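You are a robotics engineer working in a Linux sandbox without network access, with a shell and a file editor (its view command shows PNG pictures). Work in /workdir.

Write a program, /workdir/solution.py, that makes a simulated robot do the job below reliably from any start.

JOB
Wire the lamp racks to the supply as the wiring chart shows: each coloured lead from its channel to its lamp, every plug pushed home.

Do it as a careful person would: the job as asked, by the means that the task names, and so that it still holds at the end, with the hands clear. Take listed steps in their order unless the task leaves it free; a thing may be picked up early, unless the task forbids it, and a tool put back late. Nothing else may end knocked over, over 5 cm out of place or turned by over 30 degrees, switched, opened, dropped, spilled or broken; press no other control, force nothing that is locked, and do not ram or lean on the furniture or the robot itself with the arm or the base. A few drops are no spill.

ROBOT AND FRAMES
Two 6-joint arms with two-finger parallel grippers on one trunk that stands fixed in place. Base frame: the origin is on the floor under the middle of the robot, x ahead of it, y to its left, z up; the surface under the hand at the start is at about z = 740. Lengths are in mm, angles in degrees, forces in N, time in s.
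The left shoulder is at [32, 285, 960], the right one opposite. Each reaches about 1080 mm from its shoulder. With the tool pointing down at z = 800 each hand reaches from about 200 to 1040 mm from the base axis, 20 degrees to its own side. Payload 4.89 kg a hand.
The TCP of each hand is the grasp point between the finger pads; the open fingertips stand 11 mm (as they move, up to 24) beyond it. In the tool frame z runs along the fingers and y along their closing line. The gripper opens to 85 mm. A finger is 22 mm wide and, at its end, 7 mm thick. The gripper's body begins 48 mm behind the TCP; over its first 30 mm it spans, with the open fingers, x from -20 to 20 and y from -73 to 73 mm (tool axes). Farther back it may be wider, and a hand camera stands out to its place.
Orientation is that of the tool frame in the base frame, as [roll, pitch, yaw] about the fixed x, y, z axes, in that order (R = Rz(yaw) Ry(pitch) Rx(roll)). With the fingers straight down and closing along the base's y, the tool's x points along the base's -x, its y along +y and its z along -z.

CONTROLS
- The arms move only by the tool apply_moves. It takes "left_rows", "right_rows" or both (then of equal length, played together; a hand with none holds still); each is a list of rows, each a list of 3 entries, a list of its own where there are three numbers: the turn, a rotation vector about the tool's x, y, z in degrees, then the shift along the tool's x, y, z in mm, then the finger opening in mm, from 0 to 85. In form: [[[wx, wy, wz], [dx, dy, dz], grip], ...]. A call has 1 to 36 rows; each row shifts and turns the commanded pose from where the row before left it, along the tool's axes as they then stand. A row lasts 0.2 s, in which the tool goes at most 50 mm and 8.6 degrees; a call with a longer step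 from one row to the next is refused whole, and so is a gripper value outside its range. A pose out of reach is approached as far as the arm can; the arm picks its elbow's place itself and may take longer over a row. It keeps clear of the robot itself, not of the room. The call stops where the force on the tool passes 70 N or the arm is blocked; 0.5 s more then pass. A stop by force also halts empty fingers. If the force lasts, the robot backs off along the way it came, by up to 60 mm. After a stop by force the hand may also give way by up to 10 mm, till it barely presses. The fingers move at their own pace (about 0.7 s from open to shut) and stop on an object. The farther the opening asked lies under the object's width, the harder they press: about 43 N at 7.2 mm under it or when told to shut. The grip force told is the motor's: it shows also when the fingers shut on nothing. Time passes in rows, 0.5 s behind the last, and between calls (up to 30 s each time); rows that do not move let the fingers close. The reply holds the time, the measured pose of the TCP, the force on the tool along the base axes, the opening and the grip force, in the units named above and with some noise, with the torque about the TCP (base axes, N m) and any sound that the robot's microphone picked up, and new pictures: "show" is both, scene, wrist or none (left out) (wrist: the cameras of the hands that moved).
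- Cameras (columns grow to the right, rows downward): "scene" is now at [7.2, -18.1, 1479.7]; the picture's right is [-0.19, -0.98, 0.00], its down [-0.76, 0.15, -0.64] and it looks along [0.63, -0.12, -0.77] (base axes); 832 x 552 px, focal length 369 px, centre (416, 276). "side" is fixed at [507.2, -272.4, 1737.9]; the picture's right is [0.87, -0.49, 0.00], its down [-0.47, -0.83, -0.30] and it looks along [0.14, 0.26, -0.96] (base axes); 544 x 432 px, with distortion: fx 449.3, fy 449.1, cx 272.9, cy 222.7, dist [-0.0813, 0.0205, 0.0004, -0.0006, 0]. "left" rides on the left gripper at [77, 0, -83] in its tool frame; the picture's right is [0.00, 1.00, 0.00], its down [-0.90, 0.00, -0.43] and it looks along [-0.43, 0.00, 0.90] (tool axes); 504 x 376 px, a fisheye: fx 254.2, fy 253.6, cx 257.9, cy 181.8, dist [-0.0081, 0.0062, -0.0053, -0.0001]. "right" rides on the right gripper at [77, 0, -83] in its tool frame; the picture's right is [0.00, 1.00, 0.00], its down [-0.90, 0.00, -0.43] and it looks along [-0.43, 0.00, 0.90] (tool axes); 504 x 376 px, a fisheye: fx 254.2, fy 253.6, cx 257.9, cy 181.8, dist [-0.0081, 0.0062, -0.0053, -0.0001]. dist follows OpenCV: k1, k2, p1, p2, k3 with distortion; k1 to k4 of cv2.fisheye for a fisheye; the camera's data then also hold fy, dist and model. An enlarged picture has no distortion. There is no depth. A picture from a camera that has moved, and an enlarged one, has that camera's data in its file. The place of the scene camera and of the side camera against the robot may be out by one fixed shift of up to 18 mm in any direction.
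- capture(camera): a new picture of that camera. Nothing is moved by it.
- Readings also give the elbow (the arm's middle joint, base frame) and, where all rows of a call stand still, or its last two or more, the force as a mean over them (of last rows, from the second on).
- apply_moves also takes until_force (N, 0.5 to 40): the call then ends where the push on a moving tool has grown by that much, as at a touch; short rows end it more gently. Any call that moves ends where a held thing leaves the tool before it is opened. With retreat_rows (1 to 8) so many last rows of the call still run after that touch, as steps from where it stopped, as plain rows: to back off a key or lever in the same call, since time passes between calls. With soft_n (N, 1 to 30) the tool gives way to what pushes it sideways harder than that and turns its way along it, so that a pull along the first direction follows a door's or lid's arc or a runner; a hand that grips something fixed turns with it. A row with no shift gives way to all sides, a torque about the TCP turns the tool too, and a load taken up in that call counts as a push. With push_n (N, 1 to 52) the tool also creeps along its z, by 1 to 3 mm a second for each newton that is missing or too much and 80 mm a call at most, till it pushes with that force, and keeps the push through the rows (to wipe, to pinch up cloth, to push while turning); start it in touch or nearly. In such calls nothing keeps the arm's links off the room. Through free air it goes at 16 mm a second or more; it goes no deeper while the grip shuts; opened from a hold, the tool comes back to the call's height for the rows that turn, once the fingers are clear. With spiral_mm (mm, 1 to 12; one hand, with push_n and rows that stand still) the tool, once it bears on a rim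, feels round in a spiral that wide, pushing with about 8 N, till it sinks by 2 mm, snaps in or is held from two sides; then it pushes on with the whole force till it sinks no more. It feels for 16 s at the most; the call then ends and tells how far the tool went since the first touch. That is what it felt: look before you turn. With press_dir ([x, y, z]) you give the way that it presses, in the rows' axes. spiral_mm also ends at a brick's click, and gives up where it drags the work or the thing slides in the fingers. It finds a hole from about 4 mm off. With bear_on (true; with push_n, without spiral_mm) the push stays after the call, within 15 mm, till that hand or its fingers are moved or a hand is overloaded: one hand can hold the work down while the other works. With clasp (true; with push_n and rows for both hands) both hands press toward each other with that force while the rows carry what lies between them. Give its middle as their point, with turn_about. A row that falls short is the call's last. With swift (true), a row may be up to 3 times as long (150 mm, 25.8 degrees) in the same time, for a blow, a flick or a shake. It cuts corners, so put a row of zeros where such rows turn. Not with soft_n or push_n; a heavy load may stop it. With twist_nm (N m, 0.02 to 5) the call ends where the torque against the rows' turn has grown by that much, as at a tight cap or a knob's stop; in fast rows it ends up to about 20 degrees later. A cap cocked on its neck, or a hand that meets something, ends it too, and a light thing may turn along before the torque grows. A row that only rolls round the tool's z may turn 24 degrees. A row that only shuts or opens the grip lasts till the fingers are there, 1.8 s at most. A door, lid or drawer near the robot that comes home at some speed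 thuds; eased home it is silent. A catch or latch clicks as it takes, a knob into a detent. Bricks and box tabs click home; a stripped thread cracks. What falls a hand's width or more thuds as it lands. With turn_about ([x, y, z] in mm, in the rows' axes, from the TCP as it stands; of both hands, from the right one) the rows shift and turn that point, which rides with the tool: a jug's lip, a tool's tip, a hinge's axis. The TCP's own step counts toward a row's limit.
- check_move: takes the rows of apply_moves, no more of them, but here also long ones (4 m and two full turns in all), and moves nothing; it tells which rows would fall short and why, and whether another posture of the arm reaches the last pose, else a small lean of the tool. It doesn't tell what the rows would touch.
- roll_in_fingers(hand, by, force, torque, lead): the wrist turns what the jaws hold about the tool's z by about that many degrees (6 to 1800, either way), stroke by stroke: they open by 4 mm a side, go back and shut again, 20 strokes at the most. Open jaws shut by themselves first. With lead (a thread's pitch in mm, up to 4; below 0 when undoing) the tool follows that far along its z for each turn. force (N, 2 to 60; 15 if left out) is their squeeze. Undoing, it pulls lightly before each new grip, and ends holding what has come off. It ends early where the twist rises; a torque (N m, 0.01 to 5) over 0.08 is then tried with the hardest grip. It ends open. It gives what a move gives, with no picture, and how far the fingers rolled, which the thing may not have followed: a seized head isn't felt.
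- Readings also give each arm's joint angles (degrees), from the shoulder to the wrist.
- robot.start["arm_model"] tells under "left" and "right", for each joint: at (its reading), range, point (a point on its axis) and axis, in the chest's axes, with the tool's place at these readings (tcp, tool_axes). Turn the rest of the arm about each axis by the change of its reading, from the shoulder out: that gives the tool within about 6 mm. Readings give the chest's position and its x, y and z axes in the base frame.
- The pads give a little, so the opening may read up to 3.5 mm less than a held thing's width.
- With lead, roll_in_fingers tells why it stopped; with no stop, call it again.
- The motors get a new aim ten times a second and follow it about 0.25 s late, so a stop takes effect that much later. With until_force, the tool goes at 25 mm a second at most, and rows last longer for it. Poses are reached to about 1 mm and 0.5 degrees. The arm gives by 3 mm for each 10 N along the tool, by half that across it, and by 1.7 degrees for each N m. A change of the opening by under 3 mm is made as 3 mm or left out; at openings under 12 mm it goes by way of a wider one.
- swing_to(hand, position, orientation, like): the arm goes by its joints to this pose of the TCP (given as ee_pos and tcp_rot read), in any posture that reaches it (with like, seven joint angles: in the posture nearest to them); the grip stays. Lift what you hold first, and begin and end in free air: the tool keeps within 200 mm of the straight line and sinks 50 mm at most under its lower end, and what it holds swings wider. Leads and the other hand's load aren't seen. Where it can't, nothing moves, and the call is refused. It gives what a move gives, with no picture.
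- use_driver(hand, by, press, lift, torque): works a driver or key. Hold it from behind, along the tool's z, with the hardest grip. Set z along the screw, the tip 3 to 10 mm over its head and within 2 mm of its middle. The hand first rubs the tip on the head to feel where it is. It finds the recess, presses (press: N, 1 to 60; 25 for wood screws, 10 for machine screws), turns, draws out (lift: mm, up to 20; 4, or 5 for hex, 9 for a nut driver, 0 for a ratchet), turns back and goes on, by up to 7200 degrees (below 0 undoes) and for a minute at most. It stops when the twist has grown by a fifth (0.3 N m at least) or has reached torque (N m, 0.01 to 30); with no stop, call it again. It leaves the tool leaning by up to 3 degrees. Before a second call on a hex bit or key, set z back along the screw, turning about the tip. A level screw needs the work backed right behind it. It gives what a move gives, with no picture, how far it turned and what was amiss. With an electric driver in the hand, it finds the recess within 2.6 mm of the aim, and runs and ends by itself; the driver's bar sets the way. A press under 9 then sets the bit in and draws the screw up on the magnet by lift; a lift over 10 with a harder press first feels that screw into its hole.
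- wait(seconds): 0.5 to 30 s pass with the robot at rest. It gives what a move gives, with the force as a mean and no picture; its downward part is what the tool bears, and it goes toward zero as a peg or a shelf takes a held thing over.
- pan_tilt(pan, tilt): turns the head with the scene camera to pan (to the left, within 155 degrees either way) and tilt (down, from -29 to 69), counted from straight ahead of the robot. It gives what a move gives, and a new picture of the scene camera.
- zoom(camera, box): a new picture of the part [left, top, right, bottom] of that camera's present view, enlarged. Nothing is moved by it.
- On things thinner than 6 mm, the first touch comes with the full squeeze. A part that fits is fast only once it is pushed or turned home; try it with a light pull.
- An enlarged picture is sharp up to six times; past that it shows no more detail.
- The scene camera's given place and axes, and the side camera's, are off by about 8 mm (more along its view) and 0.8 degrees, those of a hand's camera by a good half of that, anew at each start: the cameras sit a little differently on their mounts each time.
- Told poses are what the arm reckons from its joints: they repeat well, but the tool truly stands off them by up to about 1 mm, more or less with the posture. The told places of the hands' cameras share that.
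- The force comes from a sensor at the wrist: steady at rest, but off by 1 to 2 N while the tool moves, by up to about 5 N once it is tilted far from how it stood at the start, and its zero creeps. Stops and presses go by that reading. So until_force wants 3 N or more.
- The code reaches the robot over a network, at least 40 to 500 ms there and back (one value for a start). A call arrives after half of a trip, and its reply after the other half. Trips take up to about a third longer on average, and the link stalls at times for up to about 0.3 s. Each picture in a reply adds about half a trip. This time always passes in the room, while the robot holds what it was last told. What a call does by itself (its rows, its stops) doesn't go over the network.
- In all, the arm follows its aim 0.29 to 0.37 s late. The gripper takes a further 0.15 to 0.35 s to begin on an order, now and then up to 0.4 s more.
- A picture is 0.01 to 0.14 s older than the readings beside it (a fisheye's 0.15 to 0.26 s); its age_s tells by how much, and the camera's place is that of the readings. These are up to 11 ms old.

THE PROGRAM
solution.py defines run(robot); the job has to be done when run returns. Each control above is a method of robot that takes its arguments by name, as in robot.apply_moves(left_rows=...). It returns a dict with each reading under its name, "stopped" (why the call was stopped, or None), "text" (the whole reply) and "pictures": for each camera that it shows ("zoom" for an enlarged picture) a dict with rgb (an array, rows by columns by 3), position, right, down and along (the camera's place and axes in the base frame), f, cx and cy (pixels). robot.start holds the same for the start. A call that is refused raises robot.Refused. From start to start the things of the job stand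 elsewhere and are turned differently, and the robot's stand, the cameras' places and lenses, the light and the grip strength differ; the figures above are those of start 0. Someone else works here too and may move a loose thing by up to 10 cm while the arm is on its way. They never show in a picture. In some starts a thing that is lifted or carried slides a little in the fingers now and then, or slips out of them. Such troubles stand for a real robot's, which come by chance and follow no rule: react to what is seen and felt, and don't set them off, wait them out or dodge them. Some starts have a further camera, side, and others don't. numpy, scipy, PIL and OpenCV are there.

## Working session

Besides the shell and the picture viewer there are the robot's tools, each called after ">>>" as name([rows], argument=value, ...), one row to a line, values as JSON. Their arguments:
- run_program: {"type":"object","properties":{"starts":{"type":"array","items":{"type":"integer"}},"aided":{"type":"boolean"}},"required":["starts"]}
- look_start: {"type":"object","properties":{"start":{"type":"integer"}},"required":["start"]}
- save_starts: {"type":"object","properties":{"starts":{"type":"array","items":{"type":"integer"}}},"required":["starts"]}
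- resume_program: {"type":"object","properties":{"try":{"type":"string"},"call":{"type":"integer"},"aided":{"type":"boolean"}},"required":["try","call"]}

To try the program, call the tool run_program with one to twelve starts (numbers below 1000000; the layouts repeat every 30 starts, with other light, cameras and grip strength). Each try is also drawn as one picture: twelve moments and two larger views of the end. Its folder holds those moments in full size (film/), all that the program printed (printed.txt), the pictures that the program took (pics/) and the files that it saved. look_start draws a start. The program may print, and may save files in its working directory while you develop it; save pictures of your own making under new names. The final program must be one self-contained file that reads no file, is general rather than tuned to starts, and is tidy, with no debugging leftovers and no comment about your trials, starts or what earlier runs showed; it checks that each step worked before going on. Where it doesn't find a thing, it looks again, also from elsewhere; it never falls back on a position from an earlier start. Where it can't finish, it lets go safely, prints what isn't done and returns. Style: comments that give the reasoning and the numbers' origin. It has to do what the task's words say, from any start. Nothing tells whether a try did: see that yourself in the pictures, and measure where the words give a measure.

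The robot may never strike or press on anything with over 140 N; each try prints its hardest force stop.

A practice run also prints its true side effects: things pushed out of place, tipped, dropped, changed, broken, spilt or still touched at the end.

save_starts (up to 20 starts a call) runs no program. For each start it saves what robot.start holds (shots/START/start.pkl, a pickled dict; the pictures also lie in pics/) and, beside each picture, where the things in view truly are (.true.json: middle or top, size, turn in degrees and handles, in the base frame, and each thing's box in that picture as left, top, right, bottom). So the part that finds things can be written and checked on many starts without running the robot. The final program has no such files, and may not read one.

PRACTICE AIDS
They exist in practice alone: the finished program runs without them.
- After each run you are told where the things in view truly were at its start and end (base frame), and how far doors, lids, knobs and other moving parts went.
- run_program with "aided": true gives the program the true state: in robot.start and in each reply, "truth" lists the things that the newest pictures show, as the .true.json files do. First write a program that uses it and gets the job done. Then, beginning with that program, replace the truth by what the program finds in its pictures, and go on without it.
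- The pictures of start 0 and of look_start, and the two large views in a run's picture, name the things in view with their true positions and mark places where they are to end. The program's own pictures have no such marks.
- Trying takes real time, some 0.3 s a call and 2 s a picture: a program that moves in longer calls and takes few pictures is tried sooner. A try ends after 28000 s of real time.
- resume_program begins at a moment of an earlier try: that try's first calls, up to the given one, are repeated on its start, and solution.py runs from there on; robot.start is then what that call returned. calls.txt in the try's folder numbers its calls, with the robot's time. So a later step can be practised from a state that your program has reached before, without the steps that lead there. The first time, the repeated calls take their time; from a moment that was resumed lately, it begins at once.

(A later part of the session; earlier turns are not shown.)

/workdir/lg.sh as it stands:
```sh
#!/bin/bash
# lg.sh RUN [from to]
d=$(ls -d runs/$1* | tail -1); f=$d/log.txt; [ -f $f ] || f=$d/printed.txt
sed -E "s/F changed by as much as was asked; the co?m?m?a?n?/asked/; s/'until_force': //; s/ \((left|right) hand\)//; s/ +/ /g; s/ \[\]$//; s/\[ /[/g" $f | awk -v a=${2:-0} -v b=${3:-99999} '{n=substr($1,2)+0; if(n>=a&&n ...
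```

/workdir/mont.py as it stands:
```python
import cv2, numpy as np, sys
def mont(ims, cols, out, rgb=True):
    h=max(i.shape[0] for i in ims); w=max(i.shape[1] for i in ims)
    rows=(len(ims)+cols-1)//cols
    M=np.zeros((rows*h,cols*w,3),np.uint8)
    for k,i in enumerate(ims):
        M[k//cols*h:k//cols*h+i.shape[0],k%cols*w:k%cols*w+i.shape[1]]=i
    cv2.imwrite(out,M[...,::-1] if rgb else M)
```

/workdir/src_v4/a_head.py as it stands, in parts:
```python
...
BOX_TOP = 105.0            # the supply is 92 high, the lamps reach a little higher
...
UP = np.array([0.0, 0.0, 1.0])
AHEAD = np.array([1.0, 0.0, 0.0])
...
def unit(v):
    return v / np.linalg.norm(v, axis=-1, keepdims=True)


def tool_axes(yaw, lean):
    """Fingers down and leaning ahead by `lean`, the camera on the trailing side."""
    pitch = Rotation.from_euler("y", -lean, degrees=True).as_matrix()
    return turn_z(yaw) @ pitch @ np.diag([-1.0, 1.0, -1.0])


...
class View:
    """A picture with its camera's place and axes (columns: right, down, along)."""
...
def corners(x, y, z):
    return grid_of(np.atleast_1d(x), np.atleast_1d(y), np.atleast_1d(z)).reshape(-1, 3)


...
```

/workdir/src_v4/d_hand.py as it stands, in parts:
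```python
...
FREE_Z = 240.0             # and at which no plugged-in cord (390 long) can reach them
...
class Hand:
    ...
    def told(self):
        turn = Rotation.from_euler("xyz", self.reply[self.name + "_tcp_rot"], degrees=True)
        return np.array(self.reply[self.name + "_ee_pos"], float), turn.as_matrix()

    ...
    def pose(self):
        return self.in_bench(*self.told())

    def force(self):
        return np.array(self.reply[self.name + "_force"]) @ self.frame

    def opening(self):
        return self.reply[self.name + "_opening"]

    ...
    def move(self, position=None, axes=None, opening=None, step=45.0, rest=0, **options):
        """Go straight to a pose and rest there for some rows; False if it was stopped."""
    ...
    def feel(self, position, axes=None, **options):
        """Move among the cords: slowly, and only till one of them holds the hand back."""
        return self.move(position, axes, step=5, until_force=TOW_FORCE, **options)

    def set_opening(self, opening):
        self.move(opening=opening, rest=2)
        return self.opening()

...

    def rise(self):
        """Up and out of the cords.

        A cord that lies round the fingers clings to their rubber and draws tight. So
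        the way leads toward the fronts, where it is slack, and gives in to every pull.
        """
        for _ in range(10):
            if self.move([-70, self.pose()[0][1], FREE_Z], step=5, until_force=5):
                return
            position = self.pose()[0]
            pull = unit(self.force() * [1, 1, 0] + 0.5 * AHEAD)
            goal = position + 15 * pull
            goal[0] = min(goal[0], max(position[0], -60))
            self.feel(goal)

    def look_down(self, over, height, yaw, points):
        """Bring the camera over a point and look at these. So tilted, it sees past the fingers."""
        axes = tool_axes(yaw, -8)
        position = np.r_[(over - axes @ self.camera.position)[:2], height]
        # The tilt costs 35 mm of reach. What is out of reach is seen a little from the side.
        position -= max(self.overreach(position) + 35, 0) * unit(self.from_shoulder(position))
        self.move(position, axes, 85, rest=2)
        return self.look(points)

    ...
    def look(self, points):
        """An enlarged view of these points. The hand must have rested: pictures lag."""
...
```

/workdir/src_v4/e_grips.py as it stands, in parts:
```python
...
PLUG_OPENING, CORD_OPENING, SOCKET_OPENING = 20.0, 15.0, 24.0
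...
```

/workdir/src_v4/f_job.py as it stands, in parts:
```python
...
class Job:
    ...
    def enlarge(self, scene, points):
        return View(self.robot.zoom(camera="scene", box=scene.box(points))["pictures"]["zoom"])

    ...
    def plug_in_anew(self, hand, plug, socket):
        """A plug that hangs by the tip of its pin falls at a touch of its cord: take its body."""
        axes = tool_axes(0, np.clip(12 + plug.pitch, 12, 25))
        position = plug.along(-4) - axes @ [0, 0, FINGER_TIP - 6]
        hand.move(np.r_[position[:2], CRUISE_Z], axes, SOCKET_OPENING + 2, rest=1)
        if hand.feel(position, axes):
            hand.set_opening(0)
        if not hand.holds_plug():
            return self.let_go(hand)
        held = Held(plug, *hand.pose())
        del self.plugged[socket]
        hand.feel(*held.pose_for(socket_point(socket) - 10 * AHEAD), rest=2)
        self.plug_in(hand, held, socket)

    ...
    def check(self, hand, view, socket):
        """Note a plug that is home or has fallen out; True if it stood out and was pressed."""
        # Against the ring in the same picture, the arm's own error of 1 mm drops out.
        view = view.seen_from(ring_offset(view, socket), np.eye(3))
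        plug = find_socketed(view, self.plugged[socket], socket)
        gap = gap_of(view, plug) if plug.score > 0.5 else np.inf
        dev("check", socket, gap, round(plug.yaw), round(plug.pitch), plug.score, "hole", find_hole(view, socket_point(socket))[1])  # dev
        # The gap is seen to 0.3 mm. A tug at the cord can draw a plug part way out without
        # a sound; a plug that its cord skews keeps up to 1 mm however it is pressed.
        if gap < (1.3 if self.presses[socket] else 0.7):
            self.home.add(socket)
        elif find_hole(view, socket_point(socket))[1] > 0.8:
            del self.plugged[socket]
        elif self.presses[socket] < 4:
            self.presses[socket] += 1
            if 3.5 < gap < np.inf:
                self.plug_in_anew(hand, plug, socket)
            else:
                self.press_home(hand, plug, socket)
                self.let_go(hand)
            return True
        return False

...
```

```bash
cd /workdir && sed -n 318,326p runs/021_start59/calls.txt | cut -c1-200; python3 show.py 021_start59 all 250 350; echo; W=190 ./lg.sh 021_start42 230 300 | grep -v "option"
```

```text
318 715.4 s apply_moves
319 716.7 s apply_moves
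320 718.6 s apply_moves
321 721.5 s apply_moves
322 723.1 s apply_moves
323 729.2 s apply_moves
324 730.5 s apply_moves
325 732.0 s apply_moves
326 733.3 s apply_moves
runs/021_start59 14

[232|564s] ===== red A
[234|566s] close [-127.2 206.8 6.5] -1.52 [1.0, 0.68]
[234|566s] grips [(11, 12, -15), (15, 12, -25), (19, 12, -35), (19, 12, -15)] tows [0, 0, 4] tries 0
[238|576s] touch 0.14 lean 12 run_in -15 cost 10.6
[241|579s] down [-127.1 206.8 6.1] -1.41 0.49 1.0
[242|581s] grip 12.7 34.9
[247|595s] before [-3.1 0. 20.8] moved [0.2 -0.4 0.1] 0.06 -0.23 0.76 hole [0. -0.4 -0.3] 0.94
[249|602s] move l [-23.5 305.1 65.4] aim [-12.1 305. 67.9] F [-0.8 -0.3 -1.3] op 12.7 ASTRAY {24.429999999999996} st 22: asked
[249|602s] pushed 24.43 [11.1 -0.5 -1.6] [-0.8 -0.3 -1.3] False
[251|603s] before [-3.2 -0.4 20.8] moved [-2.8 -0. 0.2] 0.05 4.44 0.79 hole [0. -3.3 -5.1] 0.43
[251|603s] stalled [4.8 -0.3 -0.1]
[253|606s] press [4.6 -0.2 0.7] 0.37 6.88 1.0
[257|616s] move l [-43.3 304.3 59.1] aim [-18.4 305. 62.6] F [-5.2 0.1 1.1] op 7.9 ASTRAY {40} st 20: asked
[257|616s] pressed [-43.3 304.3 59.1] [-5.2 0.1 1.1] False
[261|628s] ===== red 1
[263|631s] close [-127.2 126.2 6.5] -50.81 [1.0, 0.68]
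[263|631s] grips [(0, 12, 0), (6, 12, 15), (10, 12, 25), (10, 22, 0)] tows [20, 24, 24] tries 0
[267|641s] touch 0.04 lean 12 run_in 0 cost 0.0
[269|642s] down [-127.1 126.2 6.5] -50.96 -0.55 0.99
[270|644s] grip 12.7 35.0
[274|654s] before [-4.1 0. 20.3] moved [-0.3 -0.5 0. ] -0.1 -0.63 0.76 hole [0. 0. -0.6] 0.93
[276|662s] move l [-22.2 110.2 66.6] aim [-13. 110.5 67. ] F [-0. -1. -0.3] op 12.7 ASTRAY {24.64} st 23: asked ['heard: snap']
[276|662s] pushed 24.64 [12.5 -0.5 -0.6] [-0. -1. -0.3] True
[280|674s] check A 4.24 2 8 1.0 hole 0.45
[284|683s] move l [-32.2 304.5 59.5] aim [-43.2 305. 63.7] F [-6.4 -0.9 0.4] op 12.7 ASTRAY {7.0} st 2: asked
[285|683s] before [-5.8 0. 17.5] moved [-0.4 -0.4 0.1] 0.61 7.9 0.76 hole [0. 0.3 1.2] 0.33
[287|690s] move l [-22.9 305.1 64. ] aim [-10.7 305.9 64.1] F [-1.1 -0.4 -0.5] op 12.7 ASTRAY {24.429999999999996} st 19: asked ['heard: snap']
[287|690s] pushed 24.43 [10.1 -0.8 -0.1] [-1.1 -0.4 -0.5] True
[291|702s] check 1 -0.03 -1 2 1.0 hole 0.51
[291|702s] check 2 0.09 0 2 1.0 hole 0.0
[291|702s] check 3 -0.03 0 2 1.0 hole 0.49
[294|710s] check 4 -0.11 0 2 1.0 hole 0.51
[294|710s] check 5 0.16 0 -1 0.89 hole -0.01
[294|710s] check 6 0.71 0 0 1.0 hole 0.44
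[294|710s] press [9.9 -0. -0.1] -0.34 -0.42 1.0
[299|725s] move r [-40.1 -109.5 62.6] aim [-13.4 -110. 62.6] F [-4.8 -0.7 1.2] op 7.9 ASTRAY {40} st 17: asked
[299|725s] pressed [-40.1 -109.5 62.6] [-4.8 -0.7 1.2] False
```

View /workdir/v/a.png

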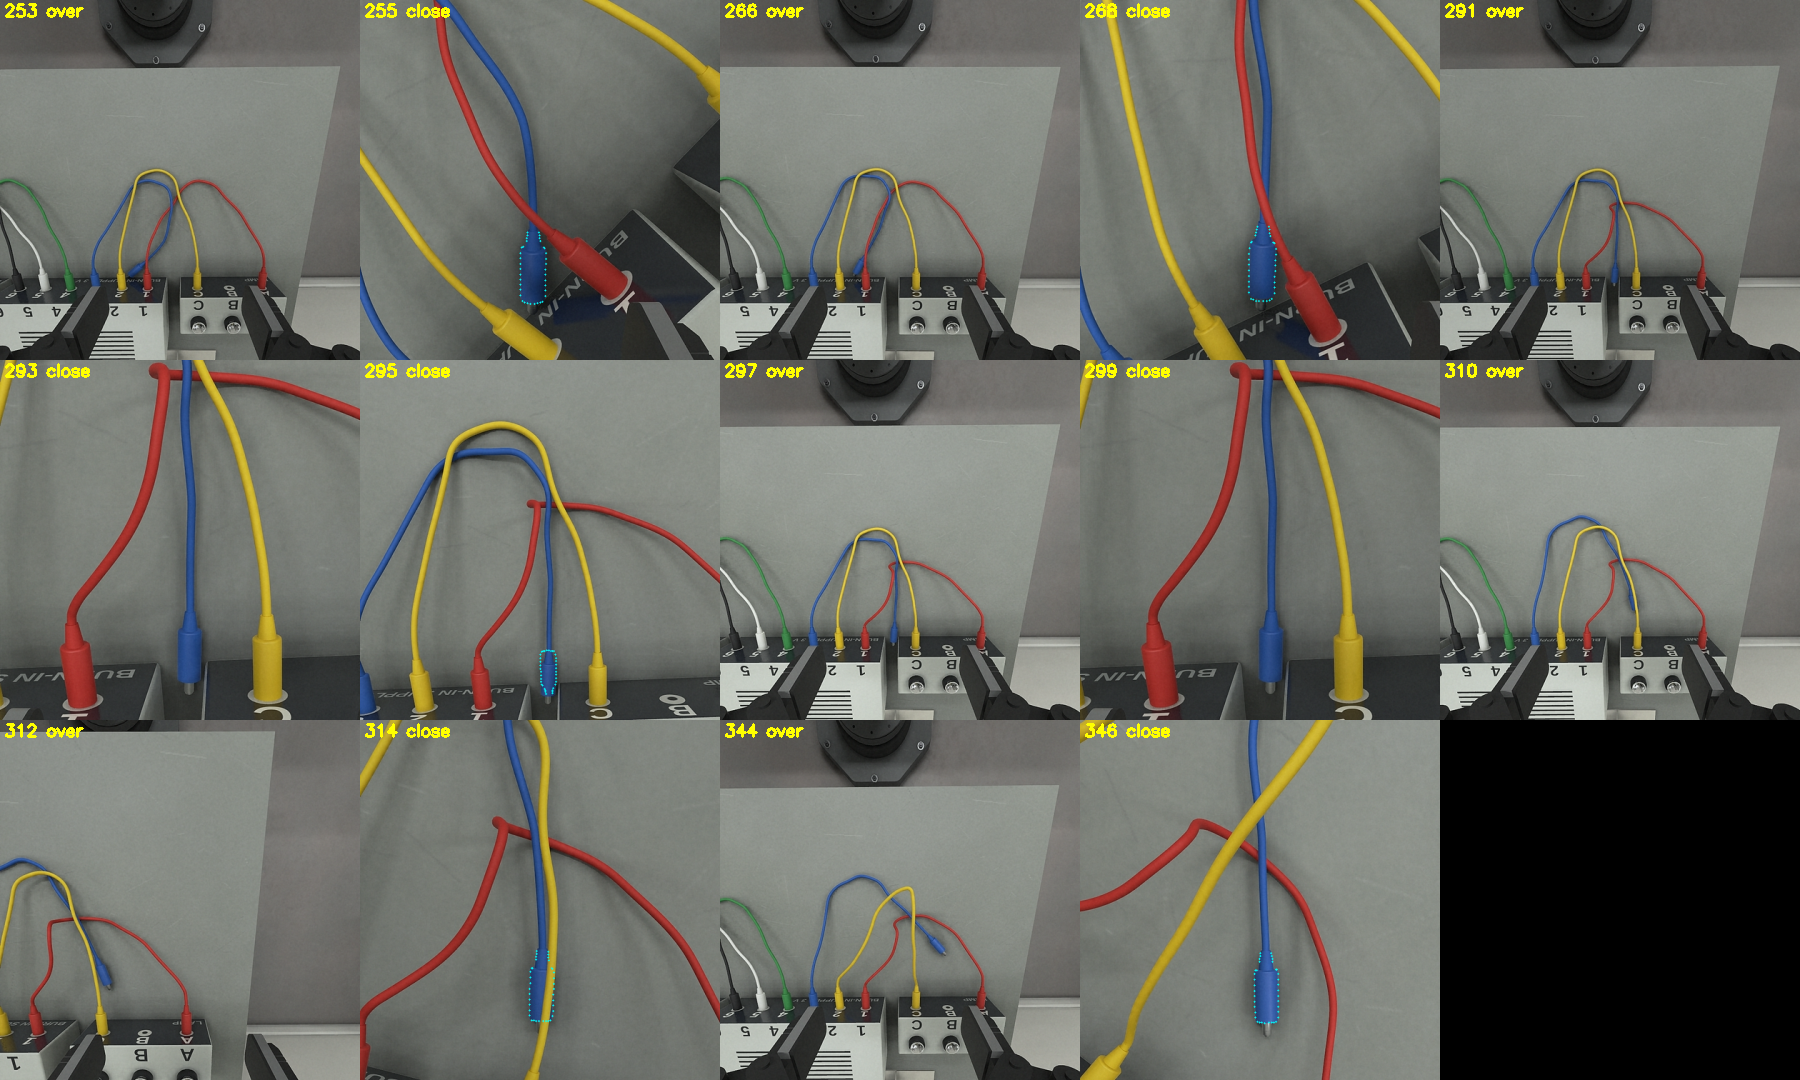

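```bash
cd /workdir && cat > p4.py <<'EOF'
def snap(job, hand, name):
    hand.move(rest=2)
    r = job.robot.capture(camera=hand.name)["pictures"][hand.name]
    scene = View(job.robot.capture(camera="scene")["pictures"]["scene"])
    p = hand.told()[0]
    z = job.enlarge(scene, p + corners([-60, 60], [-130, 130], [-150, 80]))
    other = job.hands[1]
    o = other.look(hand.pose()[0] + corners([-70, 70], [-70, 70], [-80, 60]))
    h = 504
    ims = [cv2.resize(i, (int(i.shape[1] * h / i.shape[0]), h)) for i in (r["rgb"], z.rgb, o.rgb)]
    cv2.imwrite(name + ".png", np.hstack(ims)[..., ::-1])
    print(name, hand.pose()[0], hand.force(), hand.reply[hand.name + "_wrist_torque"], hand.opening())

def probe(job, left, right):
    right.move([-200, -60, 230], tool_axes(60, 50), rest=2)
    snap(job, left, "s0")
    left.move([-70, left.pose()[0][1], FREE_Z], step=5, until_force=5)
    snap(job, left, "s1")
    left.move([-70, left.pose()[0][1], FREE_Z], step=5, until_force=5)
    snap(job, left, "s2")
EOF
python3 build.py probe 021_start59 322 p4.py
```

```text
state of call 308 of [25, 48, 67, 90, 111, 134, 153, 173, 192, 211, 232, 251, 264, 289, 295, 308, 342, 363]
1499 lines
```

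>>> resume_program(try="021_start59", call=322)

```text
start 59: the program ran to its end; ended at 739 s after 18 calls; force stops 0; side effects: bi yellow lead is still touched; picture: runs/022_start59/film.png
truly, at the start (base frame, mm): red lead middle [649.0, 39.0, 743.0]; red plug middle [732.0, 120.0, 746.0], turned -60.0 degrees; red plug middle [759.0, 71.0, 747.0], turned -63.0 degrees; yellow lead middle [619.0, 236.0, 743.0]; yellow plug middle [734.0, 242.0, 746.0], turned -101.0 degrees; yellow plug middle [724.0, 187.0, 746.0], turned -101.0 degrees; blue lead middle [717.0, 27.0, 744.0]; blue plug middle [830.0, -3.0, 746.0], turned -119.0 degrees; blue plug middle [801.0, -51.0, 746.0], turned -118.0 degrees; green lead middle [639.0, -300.0, 743.0]; green plug middle [728.0, -227.0, 747.0], turned -65.0 degrees; green plug middle [752.0, -278.0, 746.0], turned -65.0 degrees; white lead middle [741.0, -227.0, 743.0]; white plug middle [832.0, -156.0, 746.0], turned -66.0 degrees; white plug middle [854.0, -207.0, 746.0], turned -66.0 degrees; black lead middle [590.0, -332.0, 744.0]
truly, at the end (base frame, mm): red lead middle [775.0, 136.0, 775.0]; red plug middle [866.0, 235.0, 788.0], turned -90.0 degrees; red plug middle [865.0, 40.0, 788.0], turned -90.0 degrees; yellow lead middle [806.0, 93.0, 850.0]; yellow plug middle [865.0, 125.0, 789.0], turned -90.0 degrees; yellow plug middle [866.0, -4.0, 788.0], turned -91.0 degrees; blue lead middle [732.0, 28.0, 756.0]; blue plug middle [781.0, 164.0, 747.0], turned -48.0 degrees; blue plug middle [866.0, -48.0, 788.0], turned -91.0 degrees; green lead middle [764.0, -184.0, 764.0]; green plug middle [866.0, -93.0, 788.0], turned -89.0 degrees; green plug middle [866.0, -265.0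, 788.0], turned -89.0 degrees; white lead middle [775.0, -253.0, 767.0]; white plug middle [866.0, -136.0, 787.0], turned -91.0 degrees; white plug middle [866.0, -375.0, 788.0], turned -90.0 degrees; black lead middle [760.0, -250.0, 766.0]
s0 [-118.   227.6   26.8] [-0.3 -0.4  0. ] [0.03, -0.04, 0.05] 29.2
s1 [-89.8 226.8 150. ] [ 0.1 -0.1 -1.3] [-0.02, 0.01, 0.05] 29.2
s2 [-88.9 226.4 155.5] [-0.2 -0.5 -2.5] [0.0, -0.04, 0.04] 29.2
```

```bash
cd /workdir && ls runs/022_start59 && python3 -c "
import cv2,numpy as np
ims=[cv2.imread(f'runs/022_start59/s{i}.png') for i in range(3)]
w=max(i.shape[1] for i in ims)
cv2.imwrite('v/a.png',np.vstack([np.pad(i,((0,0),(0,w-i.shape[1]),(0,0))) for i in ims]))"
```

```text
calls.txt
film
film.png
log.txt
pics
printed.txt
s0.png
s1.png
s2.png
solution.py
states.pkl
views.pkl
```

View /workdir/v/a.png

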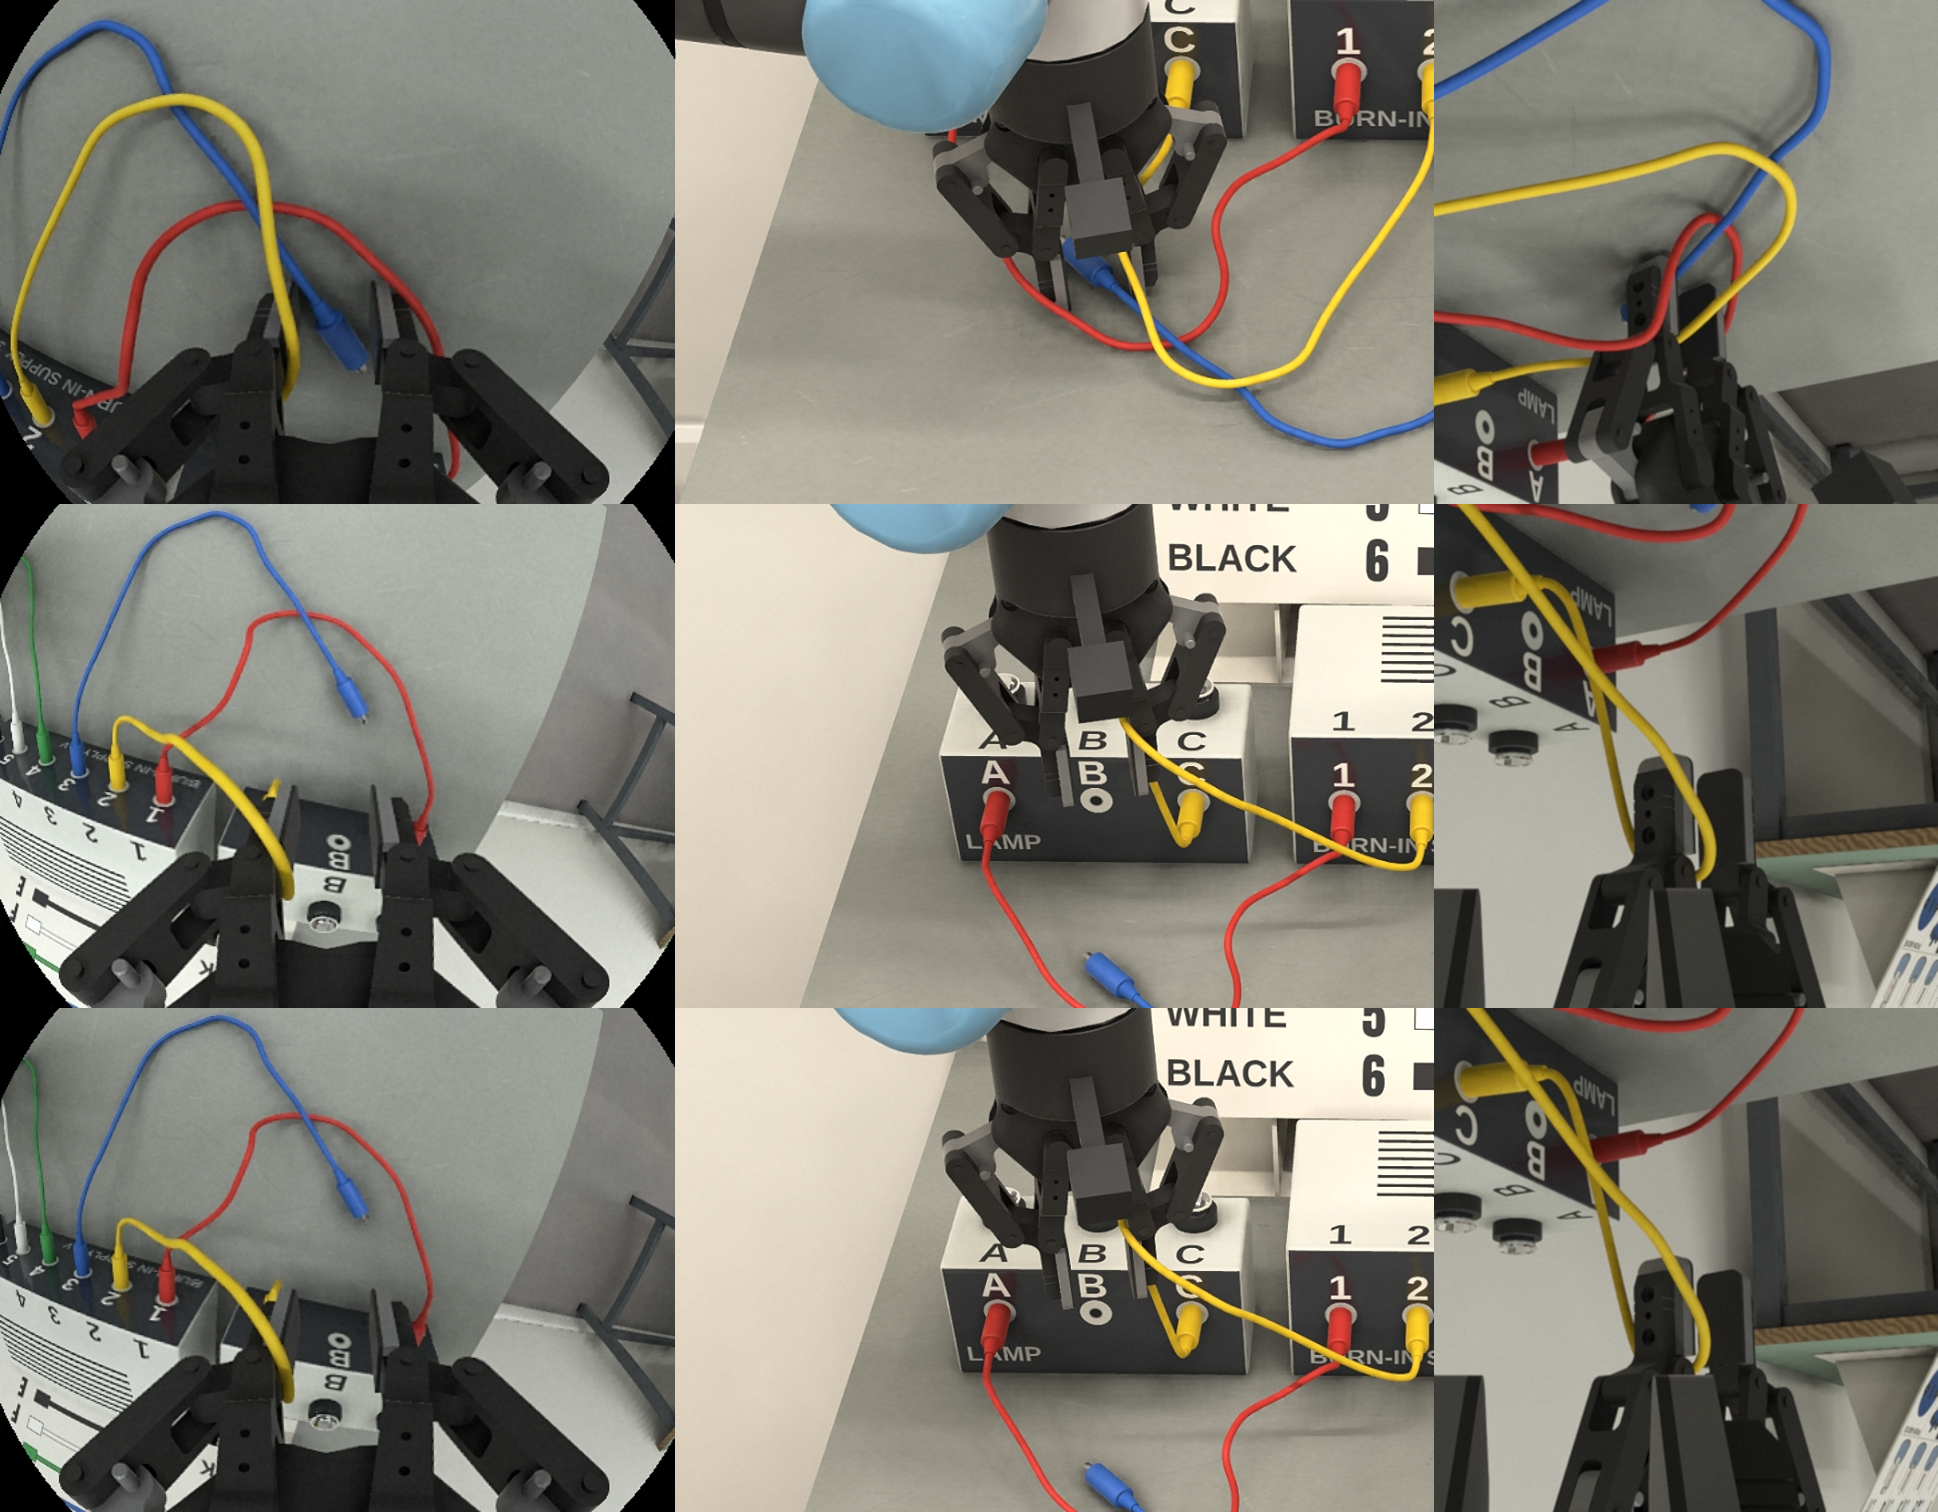

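```bash
cd /workdir && cat > p4.py <<'EOF'
IMS=[]
def snap(job, hand, name):
    hand.move(rest=2)
    r = job.robot.capture(camera=hand.name)["pictures"][hand.name]
    im=r["rgb"].copy(); cv2.putText(im,name,(4,20),0,.7,(255,255,0),2); IMS.append(im)
    n=len(IMS); L=IMS+[IMS[0]*0]*(-n%3)
    cv2.imwrite("s.png", np.vstack([np.hstack(L[i:i+3]) for i in range(0,len(L),3)])[..., ::-1])
    print(name, hand.pose()[0], hand.force(), hand.reply[hand.name + "_wrist_torque"], hand.opening())

def probe(job, left, right):
    left.move([-70, left.pose()[0][1], FREE_Z], step=5, until_force=5)
    print(left.reply["text"])
    snap(job, left, "snag")
    left.feel(left.pose()[0] - 20 * UP)
    left.set_opening(85)
    snap(job, left, "open")
    print(left.move([-70, left.pose()[0][1], FREE_Z], step=5, until_force=5))
    snap(job, left, "rise")
    if left.pose()[0][2] < 230:
        print(left.feel(left.pose()[0] + [0, -70, -10]))
        snap(job, left, "side")
        print(left.move([-70, left.pose()[0][1], FREE_Z], step=5, until_force=5))
        snap(job, left, "rise")
EOF
python3 build.py probe 021_start59 322 p4.py
```

```text
state of call 308 of [25, 48, 67, 90, 111, 134, 153, 173, 192, 211, 232, 251, 264, 289, 295, 308, 342, 363]
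1502 lines
```

>>> resume_program(try="021_start59", call=322)

```text
start 59: the program ran to its end; ended at 742 s after 10 calls; force stops 0; side effects: none; picture: runs/023_start59/film.png
truly, at the start (base frame, mm): red lead middle [649.0, 39.0, 743.0]; red plug middle [732.0, 120.0, 746.0], turned -60.0 degrees; red plug middle [759.0, 71.0, 747.0], turned -63.0 degrees; yellow lead middle [619.0, 236.0, 743.0]; yellow plug middle [734.0, 242.0, 746.0], turned -101.0 degrees; yellow plug middle [724.0, 187.0, 746.0], turned -101.0 degrees; blue lead middle [717.0, 27.0, 744.0]; blue plug middle [830.0, -3.0, 746.0], turned -119.0 degrees; blue plug middle [801.0, -51.0, 746.0], turned -118.0 degrees; green lead middle [639.0, -300.0, 743.0]; green plug middle [728.0, -227.0, 747.0], turned -65.0 degrees; green plug middle [752.0, -278.0, 746.0], turned -65.0 degrees; white lead middle [741.0, -227.0, 743.0]; white plug middle [832.0, -156.0, 746.0], turned -66.0 degrees; white plug middle [854.0, -207.0, 746.0], turned -66.0 degrees; black lead middle [590.0, -332.0, 744.0]
truly, at the end (base frame, mm): red lead middle [775.0, 136.0, 775.0]; red plug middle [866.0, 235.0, 788.0], turned -90.0 degrees; red plug middle [865.0, 40.0, 788.0], turned -90.0 degrees; yellow lead middle [761.0, 78.0, 794.0]; yellow plug middle [865.0, 125.0, 789.0], turned -90.0 degrees; yellow plug middle [866.0, -4.0, 788.0], turned -91.0 degrees; blue lead middle [732.0, 28.0, 756.0]; blue plug middle [781.0, 164.0, 747.0], turned -48.0 degrees; blue plug middle [866.0, -48.0, 788.0], turned -91.0 degrees; green lead middle [764.0, -184.0, 764.0]; green plug middle [866.0, -93.0, 788.0], turned -89.0 degrees; green plug middle [866.0, -265.0, 788.0], turned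 -89.0 degrees; white lead middle [775.0, -253.0, 767.0]; white plug middle [866.0, -136.0, 787.0], turned -91.0 degrees; white plug middle [866.0, -375.0, 788.0], turned -90.0 degrees; black lead middle [760.0, -250.0, 766.0]
time: 729.2
left_ee_pos: [789.9, 157.0, 889.9]
left_tcp_rot: [179.9, 0.0, -165.5]
left_force: [-0.1, -0.4, -1.8]
left_wrist_torque: [0.0, -0.03, 0.04]
left_opening: 29.2
left_gripper_force: 0.2
left_joint angles: [9.9, 44.1, 0.0, 65.8, 109.8, 90.0, 24.4]
left_elbow: [350.0, 362.0, 1264.9]
right_ee_pos: [431.3, -521.2, 1020.9]
right_tcp_rot: [180.0, -0.3, -180.0]
right_force: [0.5, 1.6, 0.4]
right_wrist_torque: [-0.23, 0.06, 0.02]
right_opening: 19.5
right_gripper_force: 0.0
right_joint angles: [-35.5, -15.8, 0.0, 121.4, 105.4, 90.2, -35.5]
right_elbow: [-29.8, -347.0, 1369.0]
left joints allow a turn about the tool's z of: [200.0, -150.0]
chest position: [0.1, 0.1, 960.0]
chest axes: [[1.0, 0.0, 0.0], [0.0, 1.0, 0.0], [0.0, 0.0, 1.0]]
head pan, tilt: [0.0, 44.1]
stopped in row 21 (left hand): the force on the tool changed by as much as was asked; the commanded pose now lies on the row's line, as far along as the tool got
snag [-90.7 226.9 149.4] [-0.2 -0.3 -1.4] [-0.02, -0.03, 0.04] 29.2
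open [-90.3 226.7 129.3] [-0.6 -0.3  0.7] [0.01, -0.08, 0.05] 85.2
True
rise [-69.4 228.  240.4] [-0.8 -0.2 -0.8] [0.04, -0.11, 0.03] 85.2
```

View /workdir/runs/023_start59/s.png

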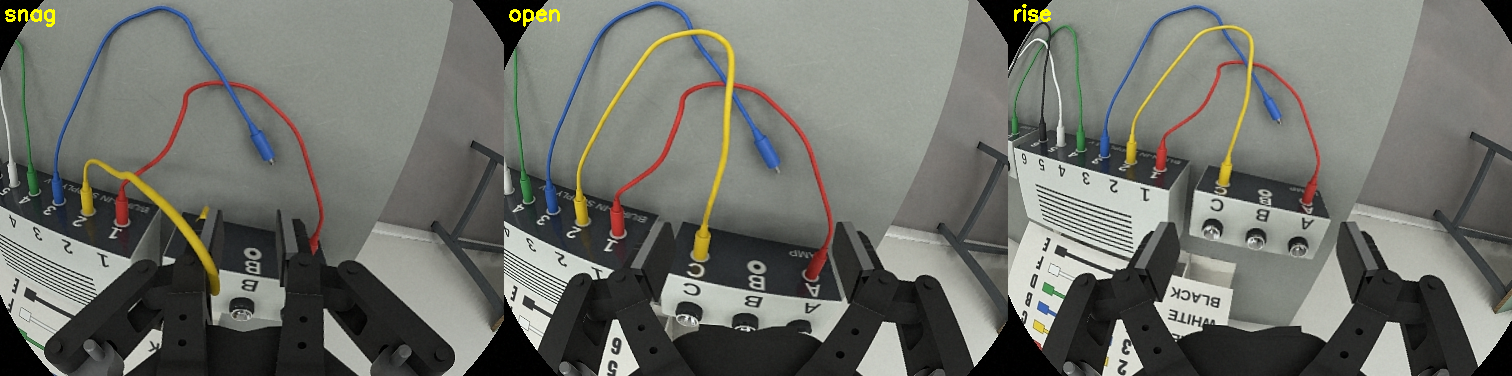

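```bash
cd /workdir && python3 - <<'EOF'
p='src/d_hand.py'; s=open(p).read()
a=s.index('    def rise(self):'); b=s.index('    def look_down(')
s=s[:a]+'''    def rise(self):
        """Up and out of the cords.

        A cord that lies round the fingers clings to their rubber and draws tight. So the
        way leads toward the fronts, where it is slack, and gives in to every pull. A cord
        between the fingers can hook over a pad's top, and drops off as they open wide.
        """
        # If nothing else helps, it is better to draw a plug out slowly than by a later, fast move.
        for force in [5] * 9 + [10, 15, 20, 30, 40]:
            if self.move([-70, self.pose()[0][1], FREE_Z], step=5, until_force=force):
                return
            position = self.pose()[0]
            goal = position + 15 * unit(self.force() * [1, 1, 0] + 0.5 * AHEAD)
            goal[0] = min(goal[0], max(position[0], -60))
            has_room = position[2] > BOX_TOP + 15
            self.feel(goal - 25 * UP * has_room)
            if has_room:
                self.set_opening(85 if self.order < 85 else PLUG_OPENING)

'''+s[b:]
open(p,'w').write(s)
p='src/f_job.py'; s=open(p).read()
old='''            if 3.5 < gap < np.inf:
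'''
new='''            # A plug that a first press didn't bring in is jammed askew.
            if gap < np.inf and (gap > 3.5 or self.presses[socket] == 2):
'''
assert old in s; s=s.replace(old,new)
old='''        """A plug that hangs by the tip of its pin falls at a touch of its cord: take its body."""'''
new='''        """Take a plug that is part way in by its body, set it straight and push again.

        One that hangs by the tip of its pin would fall at a touch of its cord.
        """'''
assert old in s; s=s.replace(old,new)
open(p,'w').write(s)
EOF
sed -n '/def reach/,/def pick/p' src/f_job.py; python3 build.py resume 021_start59 308; W=190 ./lg.sh 021_start50 255 380 | grep -v "check \|option"; python3 show.py 021_start50 over,close 255 380
```

```text
    def reach(self, hand, grip):
        """Bring the open fingers down to a grip; False if they met something on the way."""
        landing = grip.position + grip.slide
        # Down to 62 mm over the table the fingertips are above all cords.
        if not (hand.move(np.r_[landing[:2], CRUISE_Z], grip.axes, grip.opening, rest=1)
                and hand.move(landing + 62 * UP, grip.axes, step=30)):
            return False
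        high = hand.touch_down(landing, grip.axes)
        dev("touch", high, "lean", grip.lean, "run_in", grip.run_in, "cost", grip.cost)  # dev
        # The table is felt within 1.5 mm of its place; a cord under a finger adds 4.
        if high > 2.5:
            return False
        hand.move(landing + (high + 0.5) * UP, grip.axes, rest=0 if grip.run_in else 2)
        return not grip.run_in or hand.shift(-grip.slide, step=4, rest=2, until_force=6)

    def pick(self, hand, table, plug, grip):
state of call 308 of [25, 48, 67, 90, 111, 134, 153, 173, 192, 211, 232, 251, 264, 289, 295, 308, 342, 363]
1486 lines
[255|627s] move r [-73.9 -303.2 239.4] aim [-70. -304.7 240. ] F [-0.7 0.5 0.3] op 19.5 ASTRAY {5}
[261|635s] ===== white 5
[263|638s] close [-19.3 -85.9 6.5] 42.7 [1.0, 0.71]
[263|638s] grips [] tows [55, 55, 56] tries 0
[263|638s] tow [-61.1 -120. 2. ] 32.7 22 27.0 108.0 by [-53.6 45. 0. ] -0.0 aside [-26.8 22.5 0. ]
[267|648s] touch 0.1 lean 22 run_in 0.0 cost 54.6
[270|652s] move r [-75.3 -118.5 26.9] aim [-123.5 -80.2 29.2] F [1.2 0.5 0.2] op 2.3 ASTRAY {7.0} st 5: asked
[272|656s] move r [-94.9 -105.1 27.2] aim [-103.3 -97. 26.7] F [-0.3 0.1 0.2] op 5.3 ASTRAY {7.0} st 8: asked
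[272|656s] forked
[272|656s] towed 5.3
[276|670s] ===== white 5
[278|672s] close [-29.1 -74.7 6.5] 37.52 [1.0, 0.71]
[278|672s] grips [] tows [49, 51, 52] tries 1
[278|672s] tow [-73.2 -105.8 2. ] 0.0 0 39.46 114.0 by [-50. 0. 0.] -0.0 aside [-6.1 34.5 0. ]
[282|683s] touch -1.29 lean 0 run_in 0.0 cost 58.66
[285|688s] move r [-77. -106.7 23.8] aim [-123.3 -105.8 26.9] F [0.5 -0.7 0.8] op 2.3 ASTRAY {7.0} st 4: asked
[287|691s] move r [-78.5 -91.5 23.9] aim [-83.1 -71.1 23.9] F [3.1 -2.7 0.9] op 3.3 ASTRAY {7.0} st 6: asked
[287|691s] forked
[287|691s] towed 3.3
[293|707s] ===== white 5
[295|710s] close [-22.3 -88.1 6.5] 22.03 [1.0, 0.71]
[295|710s] grips [] tows [42, 44, 45] tries 2
[295|710s] tow [-63.7 -102.6 2. ] 0.0 22 18.89 103.0 by [-70. 0. 0.] -0.0 aside [6.1 34.5 0. ]
[299|720s] touch 0.5 lean 22 run_in 0.0 cost 48.51
[302|724s] move r [-76.5 -103.2 27.1] aim [-143.6 -103.2 29.4] F [-2.7 0.6 0.5] op 2.6 ASTRAY {7.0} st 3: asked ['heard: pop']
[304|728s] forked
[304|728s] towed 5.9
[318|765s] ===== black 6
[320|768s] close [-20. -77. 6.5] 15.22 [0.66, 0.58]
[320|768s] grips [(143, 12, -45), (145, 12, -35), (146, 22, -45), (151, 22, -35)] tows [38, 39, 40] tries 0
[320|768s] tow [-81.5 -94.4 2. ] 21.22 0 15.0 74.0 by [-53.6 45. 0. ] -0.0 aside [-17.5 30.3 0. ]
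[324|777s] touch 0.61 lean 0 run_in 0.0 cost 38.2
[327|783s] move r [-115. -65.6 26.5] aim [-134.8 -49.9 27.2] F [3. -0.8 0.5] op 2.6 ASTRAY {7.0} st 12: asked
[329|786s] move r [-118.5 -57.2 27.4] aim [-132.7 -35.6 26.5] F [6.4 -1.3 1. ] op 5.6 ASTRAY {7.0} st 5: asked
[329|786s] forked
[329|786s] towed 5.6
[331|792s] move r [-108.7 -58.2 78.1] aim [-70. -58.7 240. ] F [2.9 -2.1 -1.2] op 16.5 ASTRAY {5} st 10: asked
[335|803s] ===== black 6
[337|806s] close [-58.7 -53.7 6.5] 25.48 [1.0, 0.74]
[337|806s] grips [(3, 12, 0), (6, 12, 15), (13, 12, -15), (13, 22, 0)] tows [0, 5, 7] tries 0
[341|816s] touch 5.14 lean 12 run_in 0 cost 3.3
[345|829s] ===== black 6
[347|832s] close [-59.4 -55.3 6.5] 20.76 [1.0, 0.74]
[347|832s] grips [(0, 12, 0), (6, 12, -15), (6, 12, 15), (10, 22, 0)] tows [0, 7, 13] tries 1
[347|832s] tow [-81.8 -63.8 2. ] 20.76 0 15.0 0.0 by [-28.2 -10.3 0. ] -0.0 aside [6.1 -34.5 0. ]
[351|841s] touch 0.51 lean 0 run_in 0.0 cost 0.0
[354|847s] towed 7.6
[358|860s] ===== black 6
[360|863s] close [-75.9 -67.9 6.4] 18.77 [1.0, 0.82]
[360|863s] grips [(0, 12, 0), (6, 12, -15), (6, 12, 15), (10, 12, 25)] tows [0, 7, 7] tries 0
[364|872s] touch 0.34 lean 12 run_in 0 cost 0.0
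[366|874s] down [-76. -67.6 6.4] 19.28 0.14 0.8
[367|876s] grip 12.9 39.7
[371|886s] before [-3.9 0. 20.7] moved [-1.5 -0.1 0.6] -1.02 1.32 0.66 hole [0. 0.6 -0.3] 0.94
[373|892s] move r [-21.2 -109.5 67.5] aim [-9.8 -109.3 67.2] F [-2.8 -0.1 2.6] op 12.9 ASTRAY {27.72} st 22: asked ['heard: snap']
[373|892s] pushed 27.72 [12.5 -0.2 0.6] [-2.8 -0.1 2.6] True
[377|904s] ===== white 5
[379|907s] close [-96. -24.1 6.5] 57.68 [1.0, 0.68]
[379|907s] grips [(9, 12, 15), (13, 12, 25), (17, 12, 35), (19, 22, 15)] tows [46, 48, 49] tries 0
runs/021_start50 19
```

View /workdir/v/a.png

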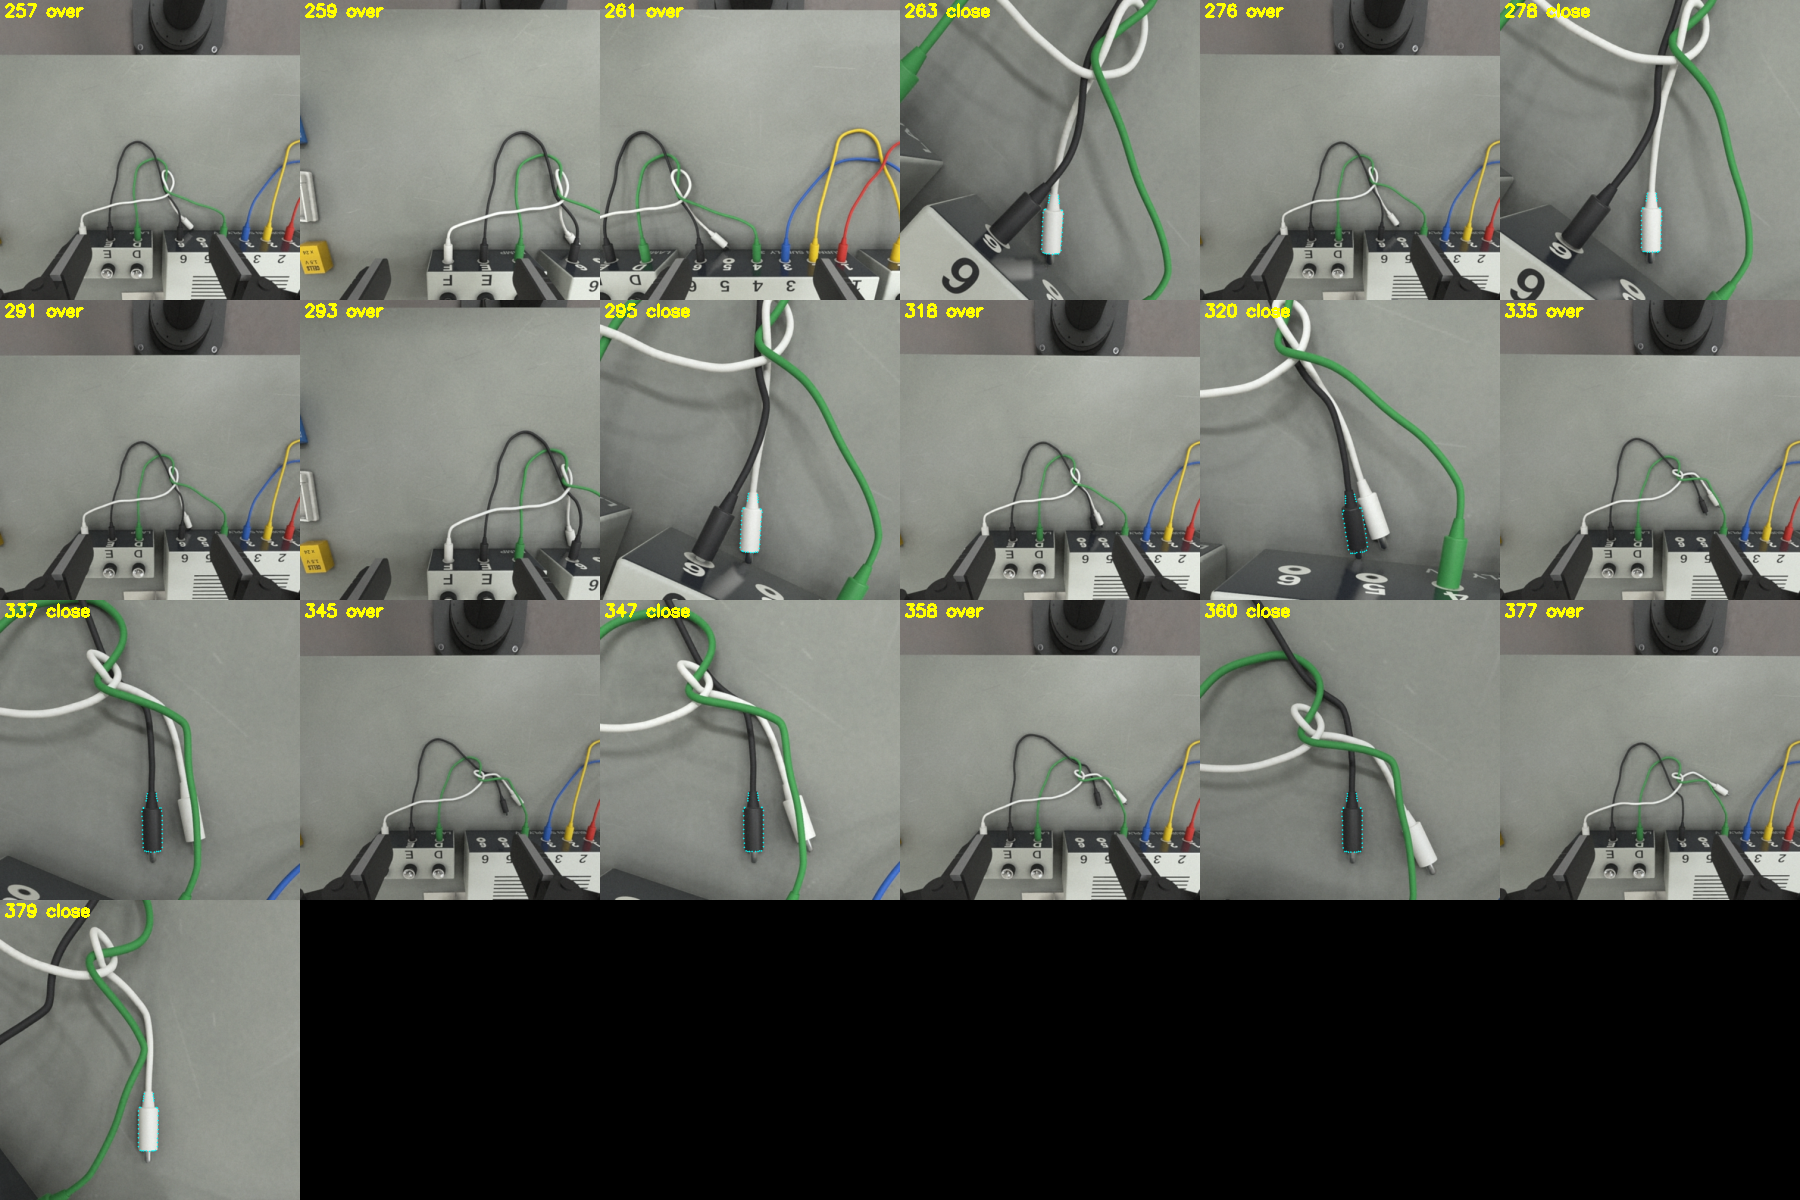

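>>> resume_program(try="021_start59", call=308)

```text
start 59: the program ran to its end; ended at 801 s after 48 calls; force stops 0; side effects: none; picture: runs/024_start59/film.png
truly, at the start (base frame, mm): red lead middle [649.0, 39.0, 743.0]; red plug middle [732.0, 120.0, 746.0], turned -60.0 degrees; red plug middle [759.0, 71.0, 747.0], turned -63.0 degrees; yellow lead middle [619.0, 236.0, 743.0]; yellow plug middle [734.0, 242.0, 746.0], turned -101.0 degrees; yellow plug middle [724.0, 187.0, 746.0], turned -101.0 degrees; blue lead middle [717.0, 27.0, 744.0]; blue plug middle [830.0, -3.0, 746.0], turned -119.0 degrees; blue plug middle [801.0, -51.0, 746.0], turned -118.0 degrees; green lead middle [639.0, -300.0, 743.0]; green plug middle [728.0, -227.0, 747.0], turned -65.0 degrees; green plug middle [752.0, -278.0, 746.0], turned -65.0 degrees; white lead middle [741.0, -227.0, 743.0]; white plug middle [832.0, -156.0, 746.0], turned -66.0 degrees; white plug middle [854.0, -207.0, 746.0], turned -66.0 degrees; black lead middle [590.0, -332.0, 744.0]
truly, at the end (base frame, mm): red lead middle [775.0, 135.0, 775.0]; red plug middle [866.0, 235.0, 788.0], turned -90.0 degrees; red plug middle [865.0, 40.0, 788.0], turned -90.0 degrees; yellow lead middle [761.0, 74.0, 773.0]; yellow plug middle [865.0, 125.0, 788.0], turned -90.0 degrees; yellow plug middle [866.0, -4.0, 788.0], turned -90.0 degrees; blue lead middle [772.0, 71.0, 767.0]; blue plug middle [866.0, 180.0, 789.0], turned -90.0 degrees; blue plug middle [866.0, -48.0, 788.0], turned -91.0 degrees; green lead middle [764.0, -184.0, 764.0]; green plug middle [866.0, -93.0, 788.0], turned -89.0 degrees; green plug middle [866.0, -265.0, 788.0], turned -89.0 degrees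; white lead middle [775.0, -253.0, 767.0]; white plug middle [866.0, -136.0, 787.0], turned -91.0 degrees; white plug middle [866.0, -375.0, 788.0], turned -90.0 degrees; black lead middle [760.0, -250.0, 766.0]
[]
```

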